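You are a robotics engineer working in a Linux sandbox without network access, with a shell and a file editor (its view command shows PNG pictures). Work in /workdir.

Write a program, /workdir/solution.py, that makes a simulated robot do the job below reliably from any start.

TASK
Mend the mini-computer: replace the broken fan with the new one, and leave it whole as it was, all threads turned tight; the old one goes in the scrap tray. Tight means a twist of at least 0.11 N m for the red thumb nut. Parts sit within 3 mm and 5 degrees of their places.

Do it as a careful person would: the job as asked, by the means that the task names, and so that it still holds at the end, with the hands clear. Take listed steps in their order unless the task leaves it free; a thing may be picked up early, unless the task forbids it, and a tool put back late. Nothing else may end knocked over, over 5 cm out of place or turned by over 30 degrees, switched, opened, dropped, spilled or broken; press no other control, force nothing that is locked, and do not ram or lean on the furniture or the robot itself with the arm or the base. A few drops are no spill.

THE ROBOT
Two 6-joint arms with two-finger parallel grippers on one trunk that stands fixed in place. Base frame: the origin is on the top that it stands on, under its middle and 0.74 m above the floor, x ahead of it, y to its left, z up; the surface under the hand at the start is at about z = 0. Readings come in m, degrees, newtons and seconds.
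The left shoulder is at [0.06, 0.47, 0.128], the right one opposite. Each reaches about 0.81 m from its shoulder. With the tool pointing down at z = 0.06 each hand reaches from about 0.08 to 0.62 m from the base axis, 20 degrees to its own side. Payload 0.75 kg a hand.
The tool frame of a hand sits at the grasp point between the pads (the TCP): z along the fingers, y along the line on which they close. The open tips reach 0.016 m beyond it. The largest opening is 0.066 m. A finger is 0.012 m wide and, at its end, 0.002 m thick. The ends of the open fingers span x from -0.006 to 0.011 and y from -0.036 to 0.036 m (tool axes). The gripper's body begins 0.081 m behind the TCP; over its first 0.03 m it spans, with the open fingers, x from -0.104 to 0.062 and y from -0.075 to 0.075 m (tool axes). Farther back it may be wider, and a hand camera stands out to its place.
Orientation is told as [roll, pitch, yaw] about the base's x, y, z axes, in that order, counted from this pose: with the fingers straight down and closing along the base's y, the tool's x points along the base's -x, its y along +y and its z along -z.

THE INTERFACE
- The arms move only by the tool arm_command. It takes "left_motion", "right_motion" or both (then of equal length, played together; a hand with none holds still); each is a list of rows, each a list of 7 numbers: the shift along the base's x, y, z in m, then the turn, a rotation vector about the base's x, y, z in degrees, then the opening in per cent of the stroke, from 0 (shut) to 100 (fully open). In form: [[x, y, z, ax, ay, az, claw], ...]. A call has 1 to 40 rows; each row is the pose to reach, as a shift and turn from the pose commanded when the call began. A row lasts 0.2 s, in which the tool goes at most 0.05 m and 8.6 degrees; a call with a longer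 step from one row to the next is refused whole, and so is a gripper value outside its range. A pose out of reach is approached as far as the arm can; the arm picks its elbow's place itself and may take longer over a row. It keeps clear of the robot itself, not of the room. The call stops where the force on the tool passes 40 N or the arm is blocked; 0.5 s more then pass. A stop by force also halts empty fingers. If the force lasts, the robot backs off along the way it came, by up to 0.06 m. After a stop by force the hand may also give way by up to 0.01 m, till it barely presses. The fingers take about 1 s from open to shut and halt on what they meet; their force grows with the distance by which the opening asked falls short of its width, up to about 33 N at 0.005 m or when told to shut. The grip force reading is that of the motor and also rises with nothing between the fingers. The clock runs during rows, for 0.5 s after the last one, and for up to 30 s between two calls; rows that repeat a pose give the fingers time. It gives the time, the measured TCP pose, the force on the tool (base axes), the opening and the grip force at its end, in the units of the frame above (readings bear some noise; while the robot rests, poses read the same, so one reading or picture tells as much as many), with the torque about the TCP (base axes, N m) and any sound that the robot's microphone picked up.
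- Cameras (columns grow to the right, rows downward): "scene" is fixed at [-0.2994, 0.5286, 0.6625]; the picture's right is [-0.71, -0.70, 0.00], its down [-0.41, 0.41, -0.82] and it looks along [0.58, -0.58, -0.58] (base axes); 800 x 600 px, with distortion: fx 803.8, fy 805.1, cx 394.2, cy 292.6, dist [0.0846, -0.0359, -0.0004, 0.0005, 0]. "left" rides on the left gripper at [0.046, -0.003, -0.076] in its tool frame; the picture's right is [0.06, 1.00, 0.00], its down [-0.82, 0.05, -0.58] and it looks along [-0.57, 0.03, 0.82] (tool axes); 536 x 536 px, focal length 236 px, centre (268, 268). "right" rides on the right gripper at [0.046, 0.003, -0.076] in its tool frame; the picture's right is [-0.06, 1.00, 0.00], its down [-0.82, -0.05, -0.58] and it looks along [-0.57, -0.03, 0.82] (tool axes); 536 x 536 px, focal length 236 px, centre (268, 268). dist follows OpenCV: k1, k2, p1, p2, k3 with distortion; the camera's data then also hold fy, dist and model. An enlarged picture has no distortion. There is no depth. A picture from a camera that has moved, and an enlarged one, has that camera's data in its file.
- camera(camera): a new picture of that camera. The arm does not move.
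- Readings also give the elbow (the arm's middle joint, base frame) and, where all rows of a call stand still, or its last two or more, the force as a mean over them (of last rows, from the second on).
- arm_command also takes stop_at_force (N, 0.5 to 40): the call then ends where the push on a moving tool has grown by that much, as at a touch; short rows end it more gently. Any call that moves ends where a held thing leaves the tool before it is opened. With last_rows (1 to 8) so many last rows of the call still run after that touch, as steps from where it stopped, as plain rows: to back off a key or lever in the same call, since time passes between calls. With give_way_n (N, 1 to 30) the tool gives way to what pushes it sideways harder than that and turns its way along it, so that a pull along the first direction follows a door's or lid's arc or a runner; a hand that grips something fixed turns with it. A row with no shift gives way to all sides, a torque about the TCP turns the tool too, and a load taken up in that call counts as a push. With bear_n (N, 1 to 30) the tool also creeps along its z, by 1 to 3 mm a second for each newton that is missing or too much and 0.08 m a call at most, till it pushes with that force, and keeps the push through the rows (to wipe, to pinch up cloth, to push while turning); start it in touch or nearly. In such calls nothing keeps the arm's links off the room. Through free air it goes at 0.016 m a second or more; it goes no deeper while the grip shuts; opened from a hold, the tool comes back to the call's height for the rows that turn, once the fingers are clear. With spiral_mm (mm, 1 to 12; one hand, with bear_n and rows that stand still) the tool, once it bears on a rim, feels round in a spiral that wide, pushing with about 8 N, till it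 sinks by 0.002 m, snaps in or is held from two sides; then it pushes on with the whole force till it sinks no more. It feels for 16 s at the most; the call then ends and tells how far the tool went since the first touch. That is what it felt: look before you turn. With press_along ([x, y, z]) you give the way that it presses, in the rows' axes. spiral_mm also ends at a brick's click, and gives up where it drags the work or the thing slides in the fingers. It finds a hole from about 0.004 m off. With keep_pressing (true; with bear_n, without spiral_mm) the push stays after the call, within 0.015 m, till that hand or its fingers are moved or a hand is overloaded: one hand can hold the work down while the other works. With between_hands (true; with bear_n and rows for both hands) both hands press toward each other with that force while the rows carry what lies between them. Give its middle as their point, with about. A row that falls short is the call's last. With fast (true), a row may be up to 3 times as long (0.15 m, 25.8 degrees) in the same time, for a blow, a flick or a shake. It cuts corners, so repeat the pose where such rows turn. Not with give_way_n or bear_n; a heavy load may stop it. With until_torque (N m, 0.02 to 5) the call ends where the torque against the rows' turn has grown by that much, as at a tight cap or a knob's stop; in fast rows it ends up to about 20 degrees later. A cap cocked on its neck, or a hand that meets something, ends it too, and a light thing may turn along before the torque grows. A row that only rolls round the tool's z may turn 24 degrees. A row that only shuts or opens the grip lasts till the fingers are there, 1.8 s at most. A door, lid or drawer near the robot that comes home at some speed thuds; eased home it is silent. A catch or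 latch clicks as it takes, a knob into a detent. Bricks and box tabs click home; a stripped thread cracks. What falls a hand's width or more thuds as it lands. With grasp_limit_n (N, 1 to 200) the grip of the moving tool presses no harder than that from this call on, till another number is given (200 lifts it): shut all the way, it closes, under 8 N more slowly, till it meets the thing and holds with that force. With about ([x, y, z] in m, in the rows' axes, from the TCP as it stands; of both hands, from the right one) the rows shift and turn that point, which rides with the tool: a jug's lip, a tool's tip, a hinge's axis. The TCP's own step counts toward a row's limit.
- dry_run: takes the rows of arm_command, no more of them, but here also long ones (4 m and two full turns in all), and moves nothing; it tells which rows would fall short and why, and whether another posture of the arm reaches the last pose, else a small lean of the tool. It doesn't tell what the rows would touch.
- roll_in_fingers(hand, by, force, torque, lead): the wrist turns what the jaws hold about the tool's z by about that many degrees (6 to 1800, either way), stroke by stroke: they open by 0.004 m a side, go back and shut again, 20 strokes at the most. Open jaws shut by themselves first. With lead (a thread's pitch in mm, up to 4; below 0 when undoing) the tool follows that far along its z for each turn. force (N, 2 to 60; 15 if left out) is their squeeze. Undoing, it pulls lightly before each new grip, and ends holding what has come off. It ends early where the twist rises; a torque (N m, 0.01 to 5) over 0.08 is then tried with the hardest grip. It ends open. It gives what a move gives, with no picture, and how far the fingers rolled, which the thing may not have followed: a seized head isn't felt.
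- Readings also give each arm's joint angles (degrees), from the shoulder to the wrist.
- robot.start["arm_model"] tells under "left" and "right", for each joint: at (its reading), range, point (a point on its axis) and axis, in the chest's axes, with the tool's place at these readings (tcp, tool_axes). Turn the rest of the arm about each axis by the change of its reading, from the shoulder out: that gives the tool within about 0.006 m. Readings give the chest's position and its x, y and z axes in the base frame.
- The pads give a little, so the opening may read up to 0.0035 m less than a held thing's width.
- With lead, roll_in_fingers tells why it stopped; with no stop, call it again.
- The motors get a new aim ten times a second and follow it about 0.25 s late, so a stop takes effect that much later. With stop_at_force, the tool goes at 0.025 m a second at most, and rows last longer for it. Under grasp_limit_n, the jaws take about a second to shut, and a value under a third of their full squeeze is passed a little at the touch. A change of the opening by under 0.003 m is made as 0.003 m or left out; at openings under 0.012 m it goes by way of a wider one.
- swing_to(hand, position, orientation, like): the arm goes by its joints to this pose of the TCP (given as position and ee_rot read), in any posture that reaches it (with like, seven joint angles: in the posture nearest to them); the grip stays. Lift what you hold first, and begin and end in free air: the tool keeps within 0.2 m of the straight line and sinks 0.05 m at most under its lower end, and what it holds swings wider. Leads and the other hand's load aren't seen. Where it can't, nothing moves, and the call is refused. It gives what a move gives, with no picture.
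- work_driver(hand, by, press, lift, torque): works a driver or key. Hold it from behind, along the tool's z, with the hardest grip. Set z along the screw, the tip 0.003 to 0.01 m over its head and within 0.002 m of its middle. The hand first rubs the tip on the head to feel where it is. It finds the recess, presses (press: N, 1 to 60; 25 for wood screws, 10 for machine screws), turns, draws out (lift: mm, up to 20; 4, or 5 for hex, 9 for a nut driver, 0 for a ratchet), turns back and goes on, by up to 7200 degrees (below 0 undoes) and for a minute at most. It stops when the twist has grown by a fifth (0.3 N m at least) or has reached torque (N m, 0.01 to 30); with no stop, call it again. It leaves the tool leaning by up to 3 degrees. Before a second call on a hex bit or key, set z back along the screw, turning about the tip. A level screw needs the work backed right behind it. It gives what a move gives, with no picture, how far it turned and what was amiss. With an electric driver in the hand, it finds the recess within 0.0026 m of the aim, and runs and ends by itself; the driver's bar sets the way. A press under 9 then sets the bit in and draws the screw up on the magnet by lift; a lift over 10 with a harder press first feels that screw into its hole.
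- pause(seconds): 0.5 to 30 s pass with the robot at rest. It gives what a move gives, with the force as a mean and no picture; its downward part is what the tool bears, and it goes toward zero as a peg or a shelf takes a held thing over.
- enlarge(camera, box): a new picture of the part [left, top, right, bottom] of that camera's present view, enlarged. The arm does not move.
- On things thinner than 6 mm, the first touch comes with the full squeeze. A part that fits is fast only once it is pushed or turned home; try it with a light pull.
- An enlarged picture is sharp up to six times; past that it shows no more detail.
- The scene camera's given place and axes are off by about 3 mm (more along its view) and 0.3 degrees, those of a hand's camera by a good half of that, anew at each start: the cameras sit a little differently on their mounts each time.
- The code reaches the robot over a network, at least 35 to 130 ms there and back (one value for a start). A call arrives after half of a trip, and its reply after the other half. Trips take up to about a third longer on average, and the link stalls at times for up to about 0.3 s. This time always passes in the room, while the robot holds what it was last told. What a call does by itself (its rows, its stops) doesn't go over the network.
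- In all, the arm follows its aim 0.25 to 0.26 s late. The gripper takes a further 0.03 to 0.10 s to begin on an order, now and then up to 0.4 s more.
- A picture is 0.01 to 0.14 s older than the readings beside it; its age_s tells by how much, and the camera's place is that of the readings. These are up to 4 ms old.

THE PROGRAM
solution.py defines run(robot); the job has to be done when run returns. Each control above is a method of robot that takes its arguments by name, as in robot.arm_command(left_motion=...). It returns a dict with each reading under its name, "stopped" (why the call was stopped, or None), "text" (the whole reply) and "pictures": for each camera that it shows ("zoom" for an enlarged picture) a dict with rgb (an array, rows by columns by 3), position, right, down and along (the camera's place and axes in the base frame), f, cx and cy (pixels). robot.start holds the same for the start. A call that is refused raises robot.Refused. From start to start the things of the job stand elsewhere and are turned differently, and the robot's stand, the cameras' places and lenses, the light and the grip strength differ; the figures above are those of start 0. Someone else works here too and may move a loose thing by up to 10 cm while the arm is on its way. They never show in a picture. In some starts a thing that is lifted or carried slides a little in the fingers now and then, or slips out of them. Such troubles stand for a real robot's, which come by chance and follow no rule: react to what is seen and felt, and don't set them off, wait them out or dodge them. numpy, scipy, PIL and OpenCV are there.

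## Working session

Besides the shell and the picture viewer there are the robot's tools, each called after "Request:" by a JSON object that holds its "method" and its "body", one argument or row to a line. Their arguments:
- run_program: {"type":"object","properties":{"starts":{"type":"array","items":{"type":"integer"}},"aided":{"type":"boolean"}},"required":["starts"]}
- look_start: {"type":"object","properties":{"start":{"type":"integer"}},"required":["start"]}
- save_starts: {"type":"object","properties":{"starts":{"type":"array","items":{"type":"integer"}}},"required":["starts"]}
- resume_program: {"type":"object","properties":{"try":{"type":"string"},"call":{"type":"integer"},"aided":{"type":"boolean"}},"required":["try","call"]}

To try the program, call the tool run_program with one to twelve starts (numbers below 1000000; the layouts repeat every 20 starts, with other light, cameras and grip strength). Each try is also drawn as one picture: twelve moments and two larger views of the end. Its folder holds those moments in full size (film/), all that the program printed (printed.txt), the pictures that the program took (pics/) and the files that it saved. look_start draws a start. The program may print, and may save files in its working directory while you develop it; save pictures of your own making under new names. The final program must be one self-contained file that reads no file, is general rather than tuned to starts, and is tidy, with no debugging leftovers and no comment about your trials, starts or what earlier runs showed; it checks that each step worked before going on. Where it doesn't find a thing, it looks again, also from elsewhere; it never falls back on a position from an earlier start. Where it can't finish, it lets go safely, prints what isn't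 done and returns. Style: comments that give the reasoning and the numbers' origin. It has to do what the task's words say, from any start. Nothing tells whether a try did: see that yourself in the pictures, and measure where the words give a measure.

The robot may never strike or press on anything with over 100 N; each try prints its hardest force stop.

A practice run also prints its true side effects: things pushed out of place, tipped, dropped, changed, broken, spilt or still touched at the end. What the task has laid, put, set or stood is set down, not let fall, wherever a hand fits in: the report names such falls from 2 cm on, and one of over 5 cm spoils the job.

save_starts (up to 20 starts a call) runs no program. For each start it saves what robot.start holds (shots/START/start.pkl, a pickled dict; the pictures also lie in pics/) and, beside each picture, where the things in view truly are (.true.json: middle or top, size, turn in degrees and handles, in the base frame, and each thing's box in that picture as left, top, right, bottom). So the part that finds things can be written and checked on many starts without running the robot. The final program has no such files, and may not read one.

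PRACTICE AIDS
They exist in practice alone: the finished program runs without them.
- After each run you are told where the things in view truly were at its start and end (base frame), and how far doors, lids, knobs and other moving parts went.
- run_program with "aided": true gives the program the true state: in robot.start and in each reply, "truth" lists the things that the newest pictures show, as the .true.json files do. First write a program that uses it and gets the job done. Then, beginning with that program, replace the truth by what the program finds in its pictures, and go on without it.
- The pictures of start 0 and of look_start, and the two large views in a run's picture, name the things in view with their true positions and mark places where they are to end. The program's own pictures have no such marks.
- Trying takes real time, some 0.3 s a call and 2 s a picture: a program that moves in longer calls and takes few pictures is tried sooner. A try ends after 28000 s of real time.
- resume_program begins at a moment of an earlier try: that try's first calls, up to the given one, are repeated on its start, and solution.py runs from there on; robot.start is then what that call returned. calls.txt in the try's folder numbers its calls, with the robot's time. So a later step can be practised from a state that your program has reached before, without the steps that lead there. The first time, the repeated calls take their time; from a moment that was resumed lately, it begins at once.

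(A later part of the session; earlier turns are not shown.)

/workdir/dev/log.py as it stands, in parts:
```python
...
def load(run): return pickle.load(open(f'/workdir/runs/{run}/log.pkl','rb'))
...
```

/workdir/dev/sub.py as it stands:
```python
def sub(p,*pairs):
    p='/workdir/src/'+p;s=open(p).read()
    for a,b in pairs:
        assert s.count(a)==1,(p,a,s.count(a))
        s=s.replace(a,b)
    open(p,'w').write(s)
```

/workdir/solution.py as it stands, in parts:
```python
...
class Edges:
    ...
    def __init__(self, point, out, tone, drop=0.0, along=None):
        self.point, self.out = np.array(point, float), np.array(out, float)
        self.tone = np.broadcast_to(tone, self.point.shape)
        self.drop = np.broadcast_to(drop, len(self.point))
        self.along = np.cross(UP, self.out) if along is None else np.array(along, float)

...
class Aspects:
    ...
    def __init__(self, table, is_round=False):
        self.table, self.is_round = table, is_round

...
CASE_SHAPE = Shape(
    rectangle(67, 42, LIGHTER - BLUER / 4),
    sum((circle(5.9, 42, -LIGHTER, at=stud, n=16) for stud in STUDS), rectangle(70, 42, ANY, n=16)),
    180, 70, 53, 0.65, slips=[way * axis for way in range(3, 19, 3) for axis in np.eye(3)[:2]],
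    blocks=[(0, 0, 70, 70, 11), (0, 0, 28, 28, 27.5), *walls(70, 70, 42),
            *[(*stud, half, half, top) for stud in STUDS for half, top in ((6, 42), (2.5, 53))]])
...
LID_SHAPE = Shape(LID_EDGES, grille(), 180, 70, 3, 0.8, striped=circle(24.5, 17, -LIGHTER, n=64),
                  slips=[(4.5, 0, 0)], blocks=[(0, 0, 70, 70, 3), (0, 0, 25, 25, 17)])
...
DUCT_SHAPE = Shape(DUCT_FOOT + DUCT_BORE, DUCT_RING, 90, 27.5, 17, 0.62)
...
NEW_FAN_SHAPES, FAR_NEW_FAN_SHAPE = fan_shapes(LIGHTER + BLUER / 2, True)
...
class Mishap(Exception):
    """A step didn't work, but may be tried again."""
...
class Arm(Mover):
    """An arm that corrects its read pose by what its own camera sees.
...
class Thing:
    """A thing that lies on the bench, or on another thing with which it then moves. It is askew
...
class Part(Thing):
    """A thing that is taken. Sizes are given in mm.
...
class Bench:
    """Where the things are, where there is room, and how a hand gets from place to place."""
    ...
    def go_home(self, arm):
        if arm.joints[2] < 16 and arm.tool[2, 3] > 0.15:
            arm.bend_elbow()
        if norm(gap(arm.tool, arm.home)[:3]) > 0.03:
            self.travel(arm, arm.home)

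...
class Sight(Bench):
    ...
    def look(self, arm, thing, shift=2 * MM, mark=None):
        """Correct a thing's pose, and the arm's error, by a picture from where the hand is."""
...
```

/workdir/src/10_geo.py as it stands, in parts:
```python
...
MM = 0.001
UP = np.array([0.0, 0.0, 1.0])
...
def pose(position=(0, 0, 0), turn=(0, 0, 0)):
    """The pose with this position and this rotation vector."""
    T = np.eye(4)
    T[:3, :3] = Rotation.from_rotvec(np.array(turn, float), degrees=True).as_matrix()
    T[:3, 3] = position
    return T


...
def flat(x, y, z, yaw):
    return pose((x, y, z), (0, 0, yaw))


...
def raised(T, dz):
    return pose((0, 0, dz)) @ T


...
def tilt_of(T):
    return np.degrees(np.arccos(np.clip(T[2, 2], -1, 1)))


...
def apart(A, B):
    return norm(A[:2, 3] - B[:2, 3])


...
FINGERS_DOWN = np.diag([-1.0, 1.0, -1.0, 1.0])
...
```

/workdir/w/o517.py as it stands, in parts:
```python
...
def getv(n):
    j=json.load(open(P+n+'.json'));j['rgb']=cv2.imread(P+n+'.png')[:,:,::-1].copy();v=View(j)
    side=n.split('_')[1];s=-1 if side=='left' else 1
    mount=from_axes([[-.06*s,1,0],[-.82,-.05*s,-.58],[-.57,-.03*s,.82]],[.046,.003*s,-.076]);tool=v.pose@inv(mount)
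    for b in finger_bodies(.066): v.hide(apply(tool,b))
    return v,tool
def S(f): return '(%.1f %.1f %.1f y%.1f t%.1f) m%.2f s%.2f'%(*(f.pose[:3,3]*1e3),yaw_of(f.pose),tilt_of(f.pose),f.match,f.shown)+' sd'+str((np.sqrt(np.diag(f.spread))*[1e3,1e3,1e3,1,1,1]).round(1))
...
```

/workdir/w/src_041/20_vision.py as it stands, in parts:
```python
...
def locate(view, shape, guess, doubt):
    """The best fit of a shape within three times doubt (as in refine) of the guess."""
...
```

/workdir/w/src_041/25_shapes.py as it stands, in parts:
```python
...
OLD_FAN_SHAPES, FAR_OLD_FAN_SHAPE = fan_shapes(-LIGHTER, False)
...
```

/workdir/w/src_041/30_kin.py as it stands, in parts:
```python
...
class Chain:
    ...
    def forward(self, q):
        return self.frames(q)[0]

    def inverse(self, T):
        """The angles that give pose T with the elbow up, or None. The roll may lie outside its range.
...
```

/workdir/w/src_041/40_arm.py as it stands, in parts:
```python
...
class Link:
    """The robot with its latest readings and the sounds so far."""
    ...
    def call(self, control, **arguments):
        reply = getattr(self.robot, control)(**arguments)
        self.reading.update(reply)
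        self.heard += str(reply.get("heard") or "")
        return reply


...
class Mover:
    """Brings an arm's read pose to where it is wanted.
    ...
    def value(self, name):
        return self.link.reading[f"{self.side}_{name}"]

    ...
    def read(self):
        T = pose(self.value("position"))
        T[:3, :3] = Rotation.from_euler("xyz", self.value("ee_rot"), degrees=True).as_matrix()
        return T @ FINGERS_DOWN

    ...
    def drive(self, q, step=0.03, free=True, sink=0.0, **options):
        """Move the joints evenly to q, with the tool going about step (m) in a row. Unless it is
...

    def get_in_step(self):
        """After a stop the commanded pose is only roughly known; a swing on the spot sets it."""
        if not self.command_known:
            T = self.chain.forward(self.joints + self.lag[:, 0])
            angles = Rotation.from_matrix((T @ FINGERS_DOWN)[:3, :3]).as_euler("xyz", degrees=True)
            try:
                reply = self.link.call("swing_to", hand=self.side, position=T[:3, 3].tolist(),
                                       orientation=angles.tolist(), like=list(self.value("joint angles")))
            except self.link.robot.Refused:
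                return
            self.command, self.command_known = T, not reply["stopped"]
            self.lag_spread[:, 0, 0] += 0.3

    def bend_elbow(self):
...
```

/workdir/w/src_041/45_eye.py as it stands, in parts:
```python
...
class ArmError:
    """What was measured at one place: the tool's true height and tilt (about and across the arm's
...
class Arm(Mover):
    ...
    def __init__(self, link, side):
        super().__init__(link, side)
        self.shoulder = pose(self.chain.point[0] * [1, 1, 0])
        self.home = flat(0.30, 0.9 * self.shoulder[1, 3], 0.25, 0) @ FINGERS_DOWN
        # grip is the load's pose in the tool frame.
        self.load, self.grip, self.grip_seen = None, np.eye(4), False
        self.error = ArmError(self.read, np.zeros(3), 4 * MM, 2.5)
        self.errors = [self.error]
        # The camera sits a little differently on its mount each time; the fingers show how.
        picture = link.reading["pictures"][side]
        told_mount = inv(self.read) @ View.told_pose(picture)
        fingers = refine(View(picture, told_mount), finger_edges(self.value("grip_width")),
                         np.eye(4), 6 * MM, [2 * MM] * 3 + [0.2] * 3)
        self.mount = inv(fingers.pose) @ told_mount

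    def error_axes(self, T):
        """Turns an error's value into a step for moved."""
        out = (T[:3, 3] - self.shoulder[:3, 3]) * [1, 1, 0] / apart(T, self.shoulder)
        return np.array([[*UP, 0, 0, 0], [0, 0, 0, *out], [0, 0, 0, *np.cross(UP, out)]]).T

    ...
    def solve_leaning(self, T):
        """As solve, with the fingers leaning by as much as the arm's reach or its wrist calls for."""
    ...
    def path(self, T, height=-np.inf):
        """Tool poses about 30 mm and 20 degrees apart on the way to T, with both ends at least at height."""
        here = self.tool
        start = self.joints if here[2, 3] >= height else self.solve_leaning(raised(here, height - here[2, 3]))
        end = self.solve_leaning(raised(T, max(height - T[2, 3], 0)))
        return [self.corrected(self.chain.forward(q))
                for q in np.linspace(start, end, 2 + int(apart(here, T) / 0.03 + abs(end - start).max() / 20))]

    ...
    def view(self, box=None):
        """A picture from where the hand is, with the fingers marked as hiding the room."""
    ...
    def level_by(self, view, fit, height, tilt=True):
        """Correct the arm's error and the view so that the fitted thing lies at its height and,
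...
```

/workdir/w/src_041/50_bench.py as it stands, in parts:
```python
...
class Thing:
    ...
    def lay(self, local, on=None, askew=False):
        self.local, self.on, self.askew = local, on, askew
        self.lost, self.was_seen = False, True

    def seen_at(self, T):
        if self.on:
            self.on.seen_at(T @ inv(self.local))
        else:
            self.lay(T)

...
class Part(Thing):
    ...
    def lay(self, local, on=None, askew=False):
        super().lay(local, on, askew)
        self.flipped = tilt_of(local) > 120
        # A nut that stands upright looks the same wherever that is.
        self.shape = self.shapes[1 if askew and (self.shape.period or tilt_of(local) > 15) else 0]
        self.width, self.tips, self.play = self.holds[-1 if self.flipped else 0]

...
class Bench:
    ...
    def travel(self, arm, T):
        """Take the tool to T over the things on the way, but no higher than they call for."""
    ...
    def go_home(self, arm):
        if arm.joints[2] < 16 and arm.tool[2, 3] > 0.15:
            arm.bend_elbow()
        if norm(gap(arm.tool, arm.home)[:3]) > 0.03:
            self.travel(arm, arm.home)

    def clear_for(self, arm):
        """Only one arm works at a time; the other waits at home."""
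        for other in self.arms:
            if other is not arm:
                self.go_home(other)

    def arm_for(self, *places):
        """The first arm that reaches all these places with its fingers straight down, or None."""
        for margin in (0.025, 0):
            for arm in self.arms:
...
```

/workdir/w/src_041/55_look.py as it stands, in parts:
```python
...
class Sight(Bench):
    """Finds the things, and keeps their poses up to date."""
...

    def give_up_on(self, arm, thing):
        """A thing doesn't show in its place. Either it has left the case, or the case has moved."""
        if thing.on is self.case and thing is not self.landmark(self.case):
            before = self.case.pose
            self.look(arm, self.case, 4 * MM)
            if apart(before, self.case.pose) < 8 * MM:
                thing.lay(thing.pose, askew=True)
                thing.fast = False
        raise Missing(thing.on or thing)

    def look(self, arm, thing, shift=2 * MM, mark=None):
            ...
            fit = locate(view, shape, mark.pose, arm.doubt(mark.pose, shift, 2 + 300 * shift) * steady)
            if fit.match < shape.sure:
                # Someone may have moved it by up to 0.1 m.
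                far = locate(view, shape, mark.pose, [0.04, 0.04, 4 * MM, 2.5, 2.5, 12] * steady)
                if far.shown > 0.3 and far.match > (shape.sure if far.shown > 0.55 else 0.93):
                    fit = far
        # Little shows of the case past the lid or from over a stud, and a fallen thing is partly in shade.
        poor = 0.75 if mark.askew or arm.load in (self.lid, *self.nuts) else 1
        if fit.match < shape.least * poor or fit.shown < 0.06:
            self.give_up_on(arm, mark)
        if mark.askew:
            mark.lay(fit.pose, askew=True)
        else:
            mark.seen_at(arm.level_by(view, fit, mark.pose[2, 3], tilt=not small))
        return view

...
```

```bash
cd /workdir; cat dev/build.py; cat > dev/exp_stuck.py <<'EOF'

def run(robot):
    np.set_printoptions(precision=3,suppress=True,linewidth=200)
    link=Link(robot)
    print([k for k in robot.start])
    print(robot.start.get('text'))
    import pickle
    s=pickle.load(open('/workdir/shots/0/start.pkl','rb')) if 'arm_model' not in robot.start else robot.start
    link.reading.setdefault('arm_model',s['arm_model'])
    m=Mover(link,'left')
    print('read',m.read,m.joints)
    m.get_in_step();print('in step',m.command_known,m.read[:3,3],m.joints)
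    for name,T in (('up',raised(m.read,0.03)),('home',flat(0.30,0.9*0.47,0.25,0)@FINGERS_DOWN)):
        q=m.chain.inverse(T);print(name,q)
        try: m.drive(q);print('ok',m.read[:3,3])
        except Exception as e: print('fail',e,m.read[:3,3],m.joints)
        for l in TEXTS[-2:]: print('   ',l)
    try:
        r=link.call('swing_to',hand='left',position=[0.30,0.423,0.25],orientation=[0,0,0]);print(r['text'])
    except robot.Refused as e: print('refused',e)
TEXTS=[]
_call=Link.call
def _c(self,control,**k):
    r=_call(self,control,**k);TEXTS.append((control,[l for l in r['text'].split('\n') if not l.startswith(('left_','right_','chest','time','truth'))]));return r
Link.call=_c
EOF
python3 dev/build.py dev/exp_stuck.py; sed -n 690,722p runs/042_start517/calls.txt | tr '\n' ';'
```

```text
"""build.py [extra files...]: concatenates src into solution.py, then the extras"""
import glob,sys
s=''.join(open(f).read() for f in sorted(glob.glob('/workdir/src/*.py')))
for f in sys.argv[1:]: s+='\n'+open(f).read()
open('/workdir/solution.py','w').write(s);compile(s,'solution.py','exec');print(len(s.split('\n')),'lines')
2230 lines
690 1301.2 s arm_command;691 1302.9 s arm_command;692 1304.0 s arm_command;693 1305.0 s arm_command;694 1305.1 s camera;695 1306.9 s arm_command;696 1308.3 s arm_command;697 1309.1 s swing_to;698 1311.3 s arm_command;699 1312.5 s arm_command;700 1312.5 s camera;701 1313.6 s arm_command;702 1314.4 s arm_command;703 1315.2 s arm_command;704 1315.9 s arm_command;705 1316.7 s arm_command;706 1317.5 s arm_command;707 1318.3 s arm_command;708 1319.0 s arm_command;709 1320.0 s arm_command;710 1321.2 s arm_command;711 1321.2 s camera;712 1321.9 s camera;713 1322.9 s arm_command;714 1324.0 s arm_command;715 1325.5 s arm_command;716 1326.6 s arm_command;717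 1328.0 s arm_command;718 1328.8 s swing_to;719 1329.6 s arm_command;720 1330.4 s arm_command;721 1331.2 s swing_to;722 1332.0 s arm_command;
```

Request:
{"method": "resume_program", "body": {
  "try": "042_start517",
  "call": 741,
  "aided": true
}}

```text
start 517: the program ran to its end; ended at 1354 s after 6 calls; force stops 0; side effects: none; picture: runs/043_start517/film.png
truly, at the start (base frame, m): mini-computer middle [0.355, 0.061, 0.027], turned -55.0 degrees; air duct middle [0.355, 0.061, 0.041], turned -55.0 degrees; computer lid middle [0.355, 0.061, 0.051], turned -55.0 degrees; new fan middle [0.135, -0.068, 0.006], turned -49.0 degrees; red thumb nut middle [0.274, 0.075, 0.052], turned -55.0 degrees; red thumb nut middle [0.436, 0.047, 0.052], turned -55.0 degrees; broken fan middle [0.355, 0.061, 0.03], turned -55.0 degrees; scrap tray top [0.377, -0.146, 0.004], turned 163.0 degrees; scrap tray middle [0.377, -0.146, 0.013], turned 163.0 degrees; hard drive middle [0.305, -0.284, 0.058], turned -90.0 degrees; repair leaflet middle [0.575, 0.09, 0.133], turned -93.0 degrees; hard drive middle [0.305, -0.328, 0.058], turned -90.0 degrees; server fan middle [0.405, -0.303, 0.048], turned -90.0 degrees; hard drive middle [0.305, -0.372, 0.058], turned -90.0 degrees; controller card middle [0.211, -0.35, 0.037], turned -90.0 degrees; drive holder middle [0.318, -0.35, 0.012], turned -90.0 degrees
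truly, at the end (base frame, m): mini-computer middle [0.355, 0.064, 0.027], turned -53.0 degrees; air duct middle [0.114, 0.204, 0.009], turned -52.0 degrees; computer lid middle [0.273, 0.255, 0.009], turned -52.0 degrees; new fan middle [0.135, -0.068, 0.006], turned -49.0 degrees; red thumb nut middle [0.2, 0.138, 0.007], turned -131.0 degrees; red thumb nut middle [0.411, 0.254, 0.007], turned -79.0 degrees; broken fan middle [0.0, 0.182, 0.006], turned -52.0 degrees; scrap tray top [0.377, -0.146, 0.004], turned 163.0 degrees; hard drive middle [0.305, -0.416, 0.058], turned -90.0 degrees; hard drive middle [0.305, -0.372, 0.058], turned -90.0 degrees; hard drive middle [0.305, -0.328, 0.058], turned -90.0 degrees; dust screen middle [0.405, -0.397, 0.056], turned -90.0 degrees; hard drive middle [0.305, -0.284, 0.058], turned -90.0 degrees; controller card middle [0.211, -0.35, 0.037], turned -90.0 degrees; drive holder middle [0.318, -0.35, 0.012], turned -90.0 degrees; server fan middle [0.405, -0.303, 0.048], turned -90.0 degrees
 'arm_model']
time_s: 1347.3
left_position: [-0.0009, 0.1254, 0.19]
left_ee_rot: [4.9, 37.3, -126.9]
left_ft_force: [-0.1, 0.5, -1.1]
left_torque: [-0.1, 0.08, -0.05]
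left_grip_width: 0.0646
left_finger_force: 0.1
left_joint angles: [108.9, 19.9, 0.0, 78.1, -17.3, 115.6, -22.5]
left_elbow: [0.0089, 0.3209, 0.3899]
right_position: [0.2954, -0.4219, 0.2565]
right_ee_rot: [0.2, -0.9, 0.2]
right_ft_force: [-0.3, -0.3, -0.2]
right_torque: [0.0, -0.02, -0.04]
right_grip_width: 0.0661
right_finger_force: 0.1
right_joint angles: [11.5, -22.9, 0.0, 107.4, 0.0, 94.6, 11.2]
right_elbow: [-0.0, -0.4821, 0.4281]
chest position: [-0.0001, 0.0, 0.1282]
chest axes: [[1.0, 0.0, 0.0], [0.0, 1.0, 0.0], [0.0, 0.0, 1.0]]
read [[ 0.478  0.766  0.431 -0.001]
 [ 0.636 -0.64   0.432  0.125]
 [ 0.606  0.068 -0.793  0.19 ]
 [ 0.     0.     0.     1.   ]] [108.83   19.888  78.126 -17.328 115.61  -22.563]
in step True [-0.001  0.125  0.189] [108.846  20.11   78.172 -17.364 115.643 -22.599]
up [108.846  19.508  73.336 -18.258 120.822 -24.487]
fail the left arm fell short of a pose [-0.001  0.127  0.192] [108.86   20.339  77.512 -17.371 117.03  -23.013]
    ('arm_command', ["left hand out of reach, approached as far as the arm can: row 1 (row 1: the arm would meet the robot's body; short by 0.022 m and 0.0 degrees)", "left joints allow a turn about the tool's z of: [30.0, 0.0]"])
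    ('swing_to', [])
home [ 11.08  -21.514 107.585   0.014  93.967  11.029]
fail the left arm fell short of a pose [-0.001  0.127  0.192] [108.871  20.403  77.494 -17.401 117.081 -23.013]
    ('swing_to', [])
    ('arm_command', ["left hand out of reach, approached as far as the arm can: row 1 (row 1: the arm would meet the robot's body; short by 0.018 m and 4.0 degrees)", "left joints allow a turn about the tool's z of: [30.0, 0.0]"])
time_s: 1353.5
left_position: [0.301, 0.4218, 0.2458]
left_ee_rot: [0.1, 1.0, -0.4]
left_ft_force: [4.3, -1.2, 2.0]
left_torque: [-0.02, 0.14, 0.01]
left_grip_width: 0.0646
left_finger_force: 0.1
left_joint angles: [11.2, -20.7, 0.0, 107.7, 0.1, 94.0, 10.8]
left_elbow: [0.0111, 0.4798, 0.4299]
right_position: [0.2954, -0.4219, 0.2565]
right_ee_rot: [0.2, -0.9, 0.3]
right_ft_force: [0.0, 0.5, -0.1]
right_torque: [-0.02, -0.01, 0.03]
right_grip_width: 0.0661
right_finger_force: 0.0
right_joint angles: [11.5, -22.9, 0.0, 107.4, 0.0, 94.6, 11.2]
right_elbow: [-0.0, -0.4821, 0.4281]
chest position: [-0.0001, 0.0, 0.1282]
chest axes: [[1.0, 0.0, 0.0], [0.0, 1.0, 0.0], [0.0, 0.0, 1.0]]
```

```bash
cd /workdir; export OMP_NUM_THREADS=1 OPENBLAS_NUM_THREADS=1; sed -n 160,193p src/25_shapes.py; sed -n '/^class Shape/,/^def /p' src/25_shapes.py | head -50; cat > w/o517b.py <<'EOF'
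import sys;sys.path.insert(0,'w')
from o517 import *
import glob,os
for p in sorted(glob.glob(P+'*_right.png')):
    n=os.path.basename(p)[:-4]
    if int(n.split('_')[0])<480: continue
    v,tool=getv(n)
    if norm(tool[:2,3]-[.225,.015])>.06: continue
    g=locate(v,OLD_FAN_SHAPES[0],flat(.225,.015,0,-52),np.array([.012,.012,.012,2,2,5]))
    print(n,(tool[:3,3]*1e3).round(0),'tilt%.1f'%tilt_of(tool@FINGERS_DOWN),S(g),np.degrees(np.cross(g.pose[:3,2],UP)).round(1)[:2])
EOF
python3 w/o517b.py
```

```text
# A nut rises by this much, in turns of 0.8 mm, before it is off its thread.
THREAD, PITCH = 5 * MM, 0.8 * MM
# As the light falls, either a stud's shaft is bright, or its flat tip glints and the shaft hardly shows.
STUD_SHAFT = circle(2.5, 7.2, -LIGHTER, drop=7.2, n=24)
STUD_SHAPES = [Shape(STUD_SHAFT, None, 0, 2.5, 8, 0.8),
               Shape(STUD_SHAFT + circle(1.65, 8, -LIGHTER, n=16), None, 0, 2.5, 8, 0.58)]
NUT_SHAPE = Shape(circle(8.75, 13.1, -REDDER, n=44) + circle(2.78, 14, WARMER, n=24), circle(8.2, 14, ANY, n=16),
                  0, 9, 14, 0.6)
FALLEN_NUT_SHAPES = fallen_nut_shapes()
# Seen from above, the foot of a wall of the case looks like its rim, up to 18 mm farther in.
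CASE_SHAPE = Shape(
    rectangle(67, 42, LIGHTER - BLUER / 4),
    sum((circle(5.9, 42, -LIGHTER, at=stud, n=16) for stud in STUDS), rectangle(70, 42, ANY, n=16)),
    180, 70, 53, 0.65, slips=[way * axis for way in range(3, 19, 3) for axis in np.eye(3)[:2]],
    blocks=[(0, 0, 70, 70, 11), (0, 0, 28, 28, 27.5), *walls(70, 70, 42),
            *[(*stud, half, half, top) for stud in STUDS for half, top in ((6, 42), (2.5, 53))]])
LID_EDGES = rectangle(70, 3, LIGHTER - BLUER / 2, drop=3)
LID_SHAPE = Shape(LID_EDGES, grille(), 180, 70, 3, 0.8, striped=circle(24.5, 17, -LIGHTER, n=64),
                  slips=[(4.5, 0, 0)], blocks=[(0, 0, 70, 70, 3), (0, 0, 25, 25, 17)])
DUCT_FOOT, DUCT_BORE = rectangle(27.5, 5.5, ANY, drop=5.5, n=16), circle(20.9, 16.8, LIGHTER, n=32)
DUCT_RING, DUCT_MOUTH = circle(23.6, 16.8, -LIGHTER, n=24), circle(20.9, 4.2, LIGHTER, n=40)
DUCT_SHAPE = Shape(DUCT_FOOT + DUCT_BORE, DUCT_RING, 90, 27.5, 17, 0.62)
FALLEN_DUCT_SHAPE = Shape(
    Aspects([DUCT_SHAPE.edges, rectangle(27.5, 0, ANY, drop=-5.5, n=16) + DUCT_MOUTH]), None,
    90, 27.5, 17, 0.7, core=Aspects([DUCT_BORE, DUCT_MOUTH]))
# From afar only the nuts tell which of the lid's diagonals is which.
SHUT_SHAPE = Shape(sum((circle(8.6, 16.2, -REDDER, drop=13.2, at=stud, n=24) for stud in STUDS),
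                       LID_EDGES), None, 180, 70, 3, 0.75)
NEW_FAN_SHAPES, FAR_NEW_FAN_SHAPE = fan_shapes(LIGHTER + BLUER / 2, True)
OLD_FAN_SHAPES, FAR_OLD_FAN_SHAPE = fan_shapes(-LIGHTER, False)
# What stays within this box is in the tray, though it may lean on a wall.
TRAY_FLOOR, TRAY_SPACE = 4 * MM, np.array([57, 50, 40]) * MM
TRAY_SHAPE = Shape(rectangle((54.5, 47), 26, -REDDER, drop=21.5, corner=12), None,
                   180, (55, 47.5), 26, 0.8, blocks=[(0, 0, 55, 47.5, 4), *walls(55, 47.5, 26)])
class Shape:
    """What a thing looks like. Its origin is the middle of its underside.

    outline is searched for, detail only helps the last fit, and core is what is round of it.
    period (degrees) is the turn after which it looks the same, 0 if it is round. half and height
    give a box round it, and blocks, as (x, y, half length, half width, top), a closer model. sure
    is the match from which a fit needs no second thought; under least it is taken for chance.
    A striped patch is searched for by its outline, with the gaps closed, or the fit would lock on
    to the wrong stripe. slips are the shifts by which a fit may still be on the wrong lines. rests
    are the ways it can lie, if there are only a few."""

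    def __init__(self, outline, detail, period, half, height, sure,
                 core=None, rests=None, blocks=None, striped=None, slips=(), red=False, blue=None):
        self.outline = outline + striped if striped else outline
        self.edges = outline + detail if detail else outline
        self.core, self.rests, self.slips = core or striped or outline, rests, slips
        self.period, self.sure, self.least, self.red, self.blue = period, sure, 0.85 * sure, red, blue
        self.stripes = 4.5 * MM if striped else 0
        self.blocks = np.array(blocks or [(0, 0, *np.broadcast_to(half, 2), height)]) * MM
        self.top = self.blocks[:, 4].max()
        corners = np.array([[1, 1], [1, -1], [-1, -1], [-1, 1]]) * half
        if not period:
            corners = circle(half, 0, ANY, n=12).point[:, :2] / MM
        self.radius = norm(corners[0]) * MM
        self.body = np.array([[*c, z] for c in corners for z in (0, height)]) * MM
        self.cloud = np.mgrid[-1:1:4j, -1:1:4j, 0:1:2j].reshape(3, -1).T * self.body.max(0)
        self.grain = np.clip(self.radius / 14, 2 * MM, 4 * MM)


def walls(x, y, top):
492_right [216.  14.  69.] tilt0.2 (223.6 18.6 -2.0 y-52.5 t2.3) m0.85 s1.00 sd[0.2 0.2 0.4 0.7 0.6 0.2] [0.3 2.3]
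493_right [216.  14.  69.] tilt0.3 (223.6 18.2 -1.2 y-52.5 t2.3) m0.86 s1.00 sd[0.2 0.2 0.4 0.7 0.6 0.2] [0.2 2.3]
519_right [217.  14.  50.] tilt5.0 (222.5 19.6 -1.4 y-52.3 t2.8) m0.92 s1.00 sd[0.2 0.1 0.3 0.5 0.4 0.2] [0.4 2.7]
544_right [218.   9.  52.] tilt5.2 (223.3 19.4 -0.8 y-52.3 t2.7) m0.88 s1.00 sd[0.2 0.1 0.3 0.5 0.4 0.2] [0.7 2.6]
610_right [204.   9.  53.] tilt5.3 (209.2 18.0 -1.2 y-52.1 t2.6) m0.86 s1.00 sd[0.2 0.1 0.3 0.5 0.4 0.2] [0.4 2.6]
634_right [203.  10.  54.] tilt5.2 (209.1 18.2 -0.9 y-52.0 t2.5) m0.86 s1.00 sd[0.2 0.1 0.3 0.5 0.5 0.2] [0.4 2.5]
658_right [209.   8.  55.] tilt5.3 (209.0 17.6 -1.7 y-52.1 t2.6) m0.88 s1.00 sd[0.2 0.1 0.3 0.5 0.5 0.2] [0.5 2.5]
```

```bash
cd /workdir; cat > /tmp/e.py <<'EOF'
from sub import sub
sub('40_arm.py',
('''    def get_in_step(self):
        """After a stop the commanded pose is only roughly known; a swing on the spot sets it."""
        if not self.command_known:
            T = self.chain.forward(self.joints + self.lag[:, 0])
            angles = Rotation.from_matrix((T @ FINGERS_DOWN)[:3, :3]).as_euler("xyz", degrees=True)
            try:
                reply = self.link.call("swing_to", hand=self.side, position=T[:3, 3].tolist(),
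                                       orientation=angles.tolist(), like=list(self.value("joint angles")))
            except self.link.robot.Refused:
                return
            self.command, self.command_known = T, not reply["stopped"]
            self.lag_spread[:, 0, 0] += 0.3
''','''    def swing(self, q):
        """Let the robot find its own way to these joint angles, if it can."""
        T, like = self.chain.forward(q + self.lag[:, 0]), np.array(self.value("joint angles"), float)
        angles = Rotation.from_matrix((T @ FINGERS_DOWN)[:3, :3]).as_euler("xyz", degrees=True)
        like[self.chain.used] = q
        with suppress(self.link.robot.Refused):
            reply = self.link.call("swing_to", hand=self.side, position=T[:3, 3].tolist(),
                                   orientation=angles.tolist(), like=like.tolist())
            self.command, self.command_known = T, not reply["stopped"]
            self.lag_spread[:, 0, 0] += 0.3

    def get_in_step(self):
        """After a stop the commanded pose is only roughly known; a swing on the spot sets it."""
        if not self.command_known:
            self.swing(self.joints)
'''))
sub('45_eye.py',
('''        self.error = ArmError(self.read, np.zeros(3), 4 * MM, 2.5)
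        self.errors = [self.error]
''','''        self.error = self.unknown_error()
        self.errors = [self.error]
'''),
('''    def error_axes(self, T):
''','''    def unknown_error(self):
        return ArmError(self.read, np.zeros(3), 4 * MM, 2.5)

    def error_axes(self, T):
'''))
sub('50_bench.py',
('''            self.travel(arm, arm.home)
''','''            try:
                self.travel(arm, arm.home)
            except Mishap:
                # Beside the trunk, the robot's own body may bar the way up. A swing gets round
                # it, but may sink by 50 mm, and the closed case is 60 mm high.
                if arm.load or norm(arm.tool[:2, 3]) > 0.2 or arm.tool[2, 3] < 0.13:
                    raise
                arm.swing(arm.solve_leaning(arm.home))
                if apart(arm.tool, arm.home) > 0.03:
                    raise
'''))
sub('55_look.py',
('''    def give_up_on(self, arm, thing):
''','''    def level_afresh(self, arm, view, thing):
        """A low view of the case may tell the arm's error so wrongly that nothing fits. So a thing
        on the bench is sought with that error left out, and if it is found, it tells the error
        itself. Gives whether it was found."""
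        measured, arm.error = arm.error, arm.unknown_error()
        view.pose = arm.tool @ arm.mount
        fit = locate(view, thing.shape, thing.pose, np.array([12 * MM] * 3 + [2, 2, 5]))
        if fit.match < thing.shape.sure or fit.shown < 0.55:
            arm.error = measured
            return False
        thing.seen_at(arm.level_by(view, fit, thing.pose[2, 3]))
        return True

    def give_up_on(self, arm, thing):
'''),
('''        if fit.match < shape.least * poor or fit.shown < 0.06:
            self.give_up_on(arm, mark)
        if mark.askew:
            mark.lay(fit.pose, askew=True)
''','''        if fit.match < shape.least * poor or fit.shown < 0.06:
            if mark.on or mark.askew or not (small and self.level_afresh(arm, view, mark)):
                self.give_up_on(arm, mark)
        elif mark.askew:
            mark.lay(fit.pose, askew=True)
'''))
EOF
cd dev; PYTHONPATH=. python3 /tmp/e.py; cd ..; diff -r src w/src_041 | grep -c '^[<>]'; sed -n '/    def look(self/,/return view/p' src/55_look.py | tail -14
cat > dev/exp_note.py <<'EOF'

_lf=Sight.level_afresh
def _lf2(self,arm,view,thing):
    b=arm.error.value.copy();r=_lf(self,arm,view,thing);print('afresh',arm.side,thing.name,r,b*[1e3,1,1],arm.error.value*[1e3,1,1],arm.error.tilt_doubt,'call',_state['n']);return r
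Sight.level_afresh=_lf2
EOF
python3 dev/build.py dev/hook.py dev/exp_note.py
```

```text
55
                # Someone may have moved it by up to 0.1 m.
                far = locate(view, shape, mark.pose, [0.04, 0.04, 4 * MM, 2.5, 2.5, 12] * steady)
                if far.shown > 0.3 and far.match > (shape.sure if far.shown > 0.55 else 0.93):
                    fit = far
        # Little shows of the case past the lid or from over a stud, and a fallen thing is partly in shade.
        poor = 0.75 if mark.askew or arm.load in (self.lid, *self.nuts) else 1
        if fit.match < shape.least * poor or fit.shown < 0.06:
            if mark.on or mark.askew or not (small and self.level_afresh(arm, view, mark)):
                self.give_up_on(arm, mark)
        elif mark.askew:
            mark.lay(fit.pose, askew=True)
        else:
            mark.seen_at(arm.level_by(view, fit, mark.pose[2, 3], tilt=not small))
        return view
2302 lines
```

Request:
{"method": "run_program", "body": {
  "starts": [517],
  "aided": true
}}

```text
start 517: the program ran to its end; ended at 1240 s after 1085 calls; force stops 0; side effects: none; picture: runs/044_start517/film.png
truly, at the start (base frame, m): mini-computer middle [0.355, 0.061, 0.027], turned -55.0 degrees; air duct middle [0.355, 0.061, 0.041], turned -55.0 degrees; computer lid middle [0.355, 0.061, 0.051], turned -55.0 degrees; new fan middle [0.135, -0.068, 0.006], turned -49.0 degrees; red thumb nut middle [0.274, 0.075, 0.052], turned -55.0 degrees; red thumb nut middle [0.436, 0.047, 0.052], turned -55.0 degrees; broken fan middle [0.355, 0.061, 0.03], turned -55.0 degrees; scrap tray top [0.377, -0.146, 0.004], turned 163.0 degrees; scrap tray middle [0.377, -0.146, 0.013], turned 163.0 degrees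; hard drive middle [0.305, -0.284, 0.058], turned -90.0 degrees; repair leaflet middle [0.575, 0.09, 0.133], turned -93.0 degrees; hard drive middle [0.305, -0.328, 0.058], turned -90.0 degrees; server fan middle [0.405, -0.303, 0.048], turned -90.0 degrees; hard drive middle [0.305, -0.372, 0.058], turned -90.0 degrees; controller card middle [0.211, -0.35, 0.037], turned -90.0 degrees; drive holder middle [0.318, -0.35, 0.012], turned -90.0 degrees
truly, at the end (base frame, m): mini-computer middle [0.352, 0.074, 0.027], turned -51.0 degrees; air duct middle [0.352, 0.073, 0.041], turned -51.0 degrees; computer lid middle [0.353, 0.074, 0.051], turned -51.0 degrees; new fan middle [0.352, 0.074, 0.03], turned -51.0 degrees; red thumb nut middle [0.271, 0.083, 0.052], turned 69.0 degrees; red thumb nut middle [0.434, 0.065, 0.052], turned -98.0 degrees; broken fan middle [0.383, -0.144, 0.01], turned -18.0 degrees; scrap tray top [0.378, -0.145, 0.004], turned 163.0 degrees; hard drive middle [0.305, -0.416, 0.058], turned -90.0 degrees; hard drive middle [0.305, -0.372, 0.058], turned -90.0 degrees; hard drive middle [0.305, -0.328, 0.058], turned -90.0 degrees; dust screen middle [0.405, -0.397, 0.056], turned -90.0 degrees; hard drive middle [0.305, -0.284, 0.058], turned -90.0 degrees; controller card middle [0.211, -0.35, 0.037], turned -90.0 degrees; drive holder middle [0.318, -0.35, 0.012], turned -90.0 degrees; server fan middle [0.405, -0.303, 0.048], turned -90.0 degrees
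The fan is replaced.
real 1088 s, fits 99 s
```

```bash
cd /workdir; export OMP_NUM_THREADS=1 OPENBLAS_NUM_THREADS=1; cat > w/o517c.py <<'EOF'
import sys,pickle;sys.path.insert(0,'w')
from o517 import *
L=pickle.load(open('runs/044_start517/log.pkl','rb'));init=[e for e in L if e['kind']=='init'][0]
class R:
    class Refused(Exception): pass
    start=dict(init['start'])
    calls=[]
    def swing_to(s,**k): s.calls.append(k);return dict(stopped=None,text='',left_position=k['position'],left_ee_rot=k['orientation'])
link=Link(R())
def mk(side):
    a=Arm.__new__(Arm);Mover.__init__(a,link,side);a.shoulder=pose(a.chain.point[0]*[1,1,0]);a.load=None
    a.home=flat(0.30,0.9*a.shoulder[1,3],0.25,0)@FINGERS_DOWN;a.error=a.unknown_error();a.errors=[a.error];return a
for n,at in (('493_right',.225),('519_right',.225),('658_right',.21)):
    v,tool=getv(n);arm=mk('right');arm.mount=inv(tool)@v.pose
    link.reading['right_position']=tool[:3,3];link.reading['right_ee_rot']=Rotation.from_matrix((tool@FINGERS_DOWN)[:3,:3]).as_euler('xyz',degrees=True)
    arm.error=ArmError(arm.tool,np.array([.02,2,4.5]),.001,.3);arm.errors=[arm.error]
    def view(box=None): v.pose=arm.tool@arm.mount;return v
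    arm.view=view
    s=Sight.__new__(Sight);s.nuts=[];s.case=Thing('case',CASE_SHAPE);s.lid=Part("lid",[LID_SHAPE]*2,[(56,6.5,0)],(0,0,42),11)
    fan=Part('fan',OLD_FAN_SHAPES,[(50,7,12),(50,5,12)],(0,0,24),3.5);fan.lay(flat(at,.015,0,-52))
    s.look(arm,fan,8*MM);print(n,fan.pose[:3,3].round(4),arm.error.value.round(4),round(arm.error.tilt_doubt,2),len(arm.errors))
    fan.lay(flat(.2,-.04,0,-52));e=arm.error;fan.shape=NEW_FAN_SHAPES[0];fan.lay(flat(at,.015,0,-52));fan.shape=DUCT_SHAPE
    try: s.look(arm,fan,8*MM);print(' wrong thing accepted')
    except Missing as m: print('  duct sought there:',m,arm.error is e)
arm=mk('left');link.reading.update({'left_position':[-0.0009,0.1254,0.19],'left_ee_rot':[4.9,37.3,-126.9],'left_joint angles':[108.9,19.9,0.0,78.1,-17.3,115.6,-22.5]})
b=Bench.__new__(Bench)
def tr(a,T): raise Mishap('short')
b.travel=tr;b.go_home(arm);print(R.calls)
EOF
python3 w/o517c.py; python3 dev/build.py; awk 'length>120' solution.py | wc -l; python3 -m pyflakes solution.py 2>&1 | head
```

```text
493_right [0.22 0.02 0.  ] [0.   2.22 0.48] 0.66 1
  duct sought there: the fan isn't where it was True
519_right [0.22 0.02 0.  ] [0.   2.72 0.5 ] 0.45 1
  duct sought there: the fan isn't where it was True
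658_right [0.21 0.02 0.  ] [0.   2.55 0.25] 0.5 1
  duct sought there: the fan isn't where it was True
[{'hand': 'left', 'position': [0.3000328300096502, 0.42296809633336724, 0.25000007759029935], 'orientation': [-2.3436857108704493e-05, 4.590136924743472e-06, 1.669554338373337e-08], 'like': [11.079964128220134, -21.513653867521327, 0.0, 107.58502405265715, 0.013956719195618916, 93.9672406636596, 11.029405741306903]}]
2233 lines
0
python3.13: No module named pyflakes
```

```bash
cd /workdir; cp solution.py w/solution_045.py; rm -rf w/src_045; cp -r src w/src_045; grep -c "development hook" solution.py; diff w/solution_041.py solution.py | head -90
```

```text
0
840a841,851
>     def swing(self, q):
>         """Let the robot find its own way to these joint angles, if it can."""
>         T, like = self.chain.forward(q + self.lag[:, 0]), np.array(self.value("joint angles"), float)
>         angles = Rotation.from_matrix((T @ FINGERS_DOWN)[:3, :3]).as_euler("xyz", degrees=True)
>         like[self.chain.used] = q
>         with suppress(self.link.robot.Refused):
>             reply = self.link.call("swing_to", hand=self.side, position=T[:3, 3].tolist(),
>                                    orientation=angles.tolist(), like=like.tolist())
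>             self.command, self.command_known = T, not reply["stopped"]
>             self.lag_spread[:, 0, 0] += 0.3
> 
844,852c855
<             T = self.chain.forward(self.joints + self.lag[:, 0])
<             angles = Rotation.from_matrix((T @ FINGERS_DOWN)[:3, :3]).as_euler("xyz", degrees=True)
<             try:
<                 reply = self.link.call("swing_to", hand=self.side, position=T[:3, 3].tolist(),
<                                        orientation=angles.tolist(), like=list(self.value("joint angles")))
<             except self.link.robot.Refused:
<                 return
<             self.command, self.command_known = T, not reply["stopped"]
<             self.lag_spread[:, 0, 0] += 0.3
---
>             self.swing(self.joints)
916c919
<         self.error = ArmError(self.read, np.zeros(3), 4 * MM, 2.5)
---
>         self.error = self.unknown_error()
924a928,930
>     def unknown_error(self):
>         return ArmError(self.read, np.zeros(3), 4 * MM, 2.5)
> 
1340c1346,1355
<             self.travel(arm, arm.home)
---
>             try:
>                 self.travel(arm, arm.home)
>             except Mishap:
>                 # Beside the trunk, the robot's own body may bar the way up. A swing gets round
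>                 # it, but may sink by 50 mm, and the closed case is 60 mm high.
>                 if arm.load or norm(arm.tool[:2, 3]) > 0.2 or arm.tool[2, 3] < 0.13:
>                     raise
>                 arm.swing(arm.solve_leaning(arm.home))
>                 if apart(arm.tool, arm.home) > 0.03:
>                     raise
1561a1577,1589
>     def level_afresh(self, arm, view, thing):
>         """A low view of the case may tell the arm's error so wrongly that nothing fits. So a thing
>         on the bench is sought with that error left out, and if it is found, it tells the error
>         itself. Gives whether it was found."""
>         measured, arm.error = arm.error, arm.unknown_error()
>         view.pose = arm.tool @ arm.mount
>         fit = locate(view, thing.shape, thing.pose, np.array([12 * MM] * 3 + [2, 2, 5]))
>         if fit.match < thing.shape.sure or fit.shown < 0.55:
>             arm.error = measured
>             return False
>         thing.seen_at(arm.level_by(view, fit, thing.pose[2, 3]))
>         return True
> 
1601,1602c1629,1631
<             self.give_up_on(arm, mark)
<         if mark.askew:
---
>             if mark.on or mark.askew or not (small and self.level_afresh(arm, view, mark)):
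>                 self.give_up_on(arm, mark)
>         elif mark.askew:
```

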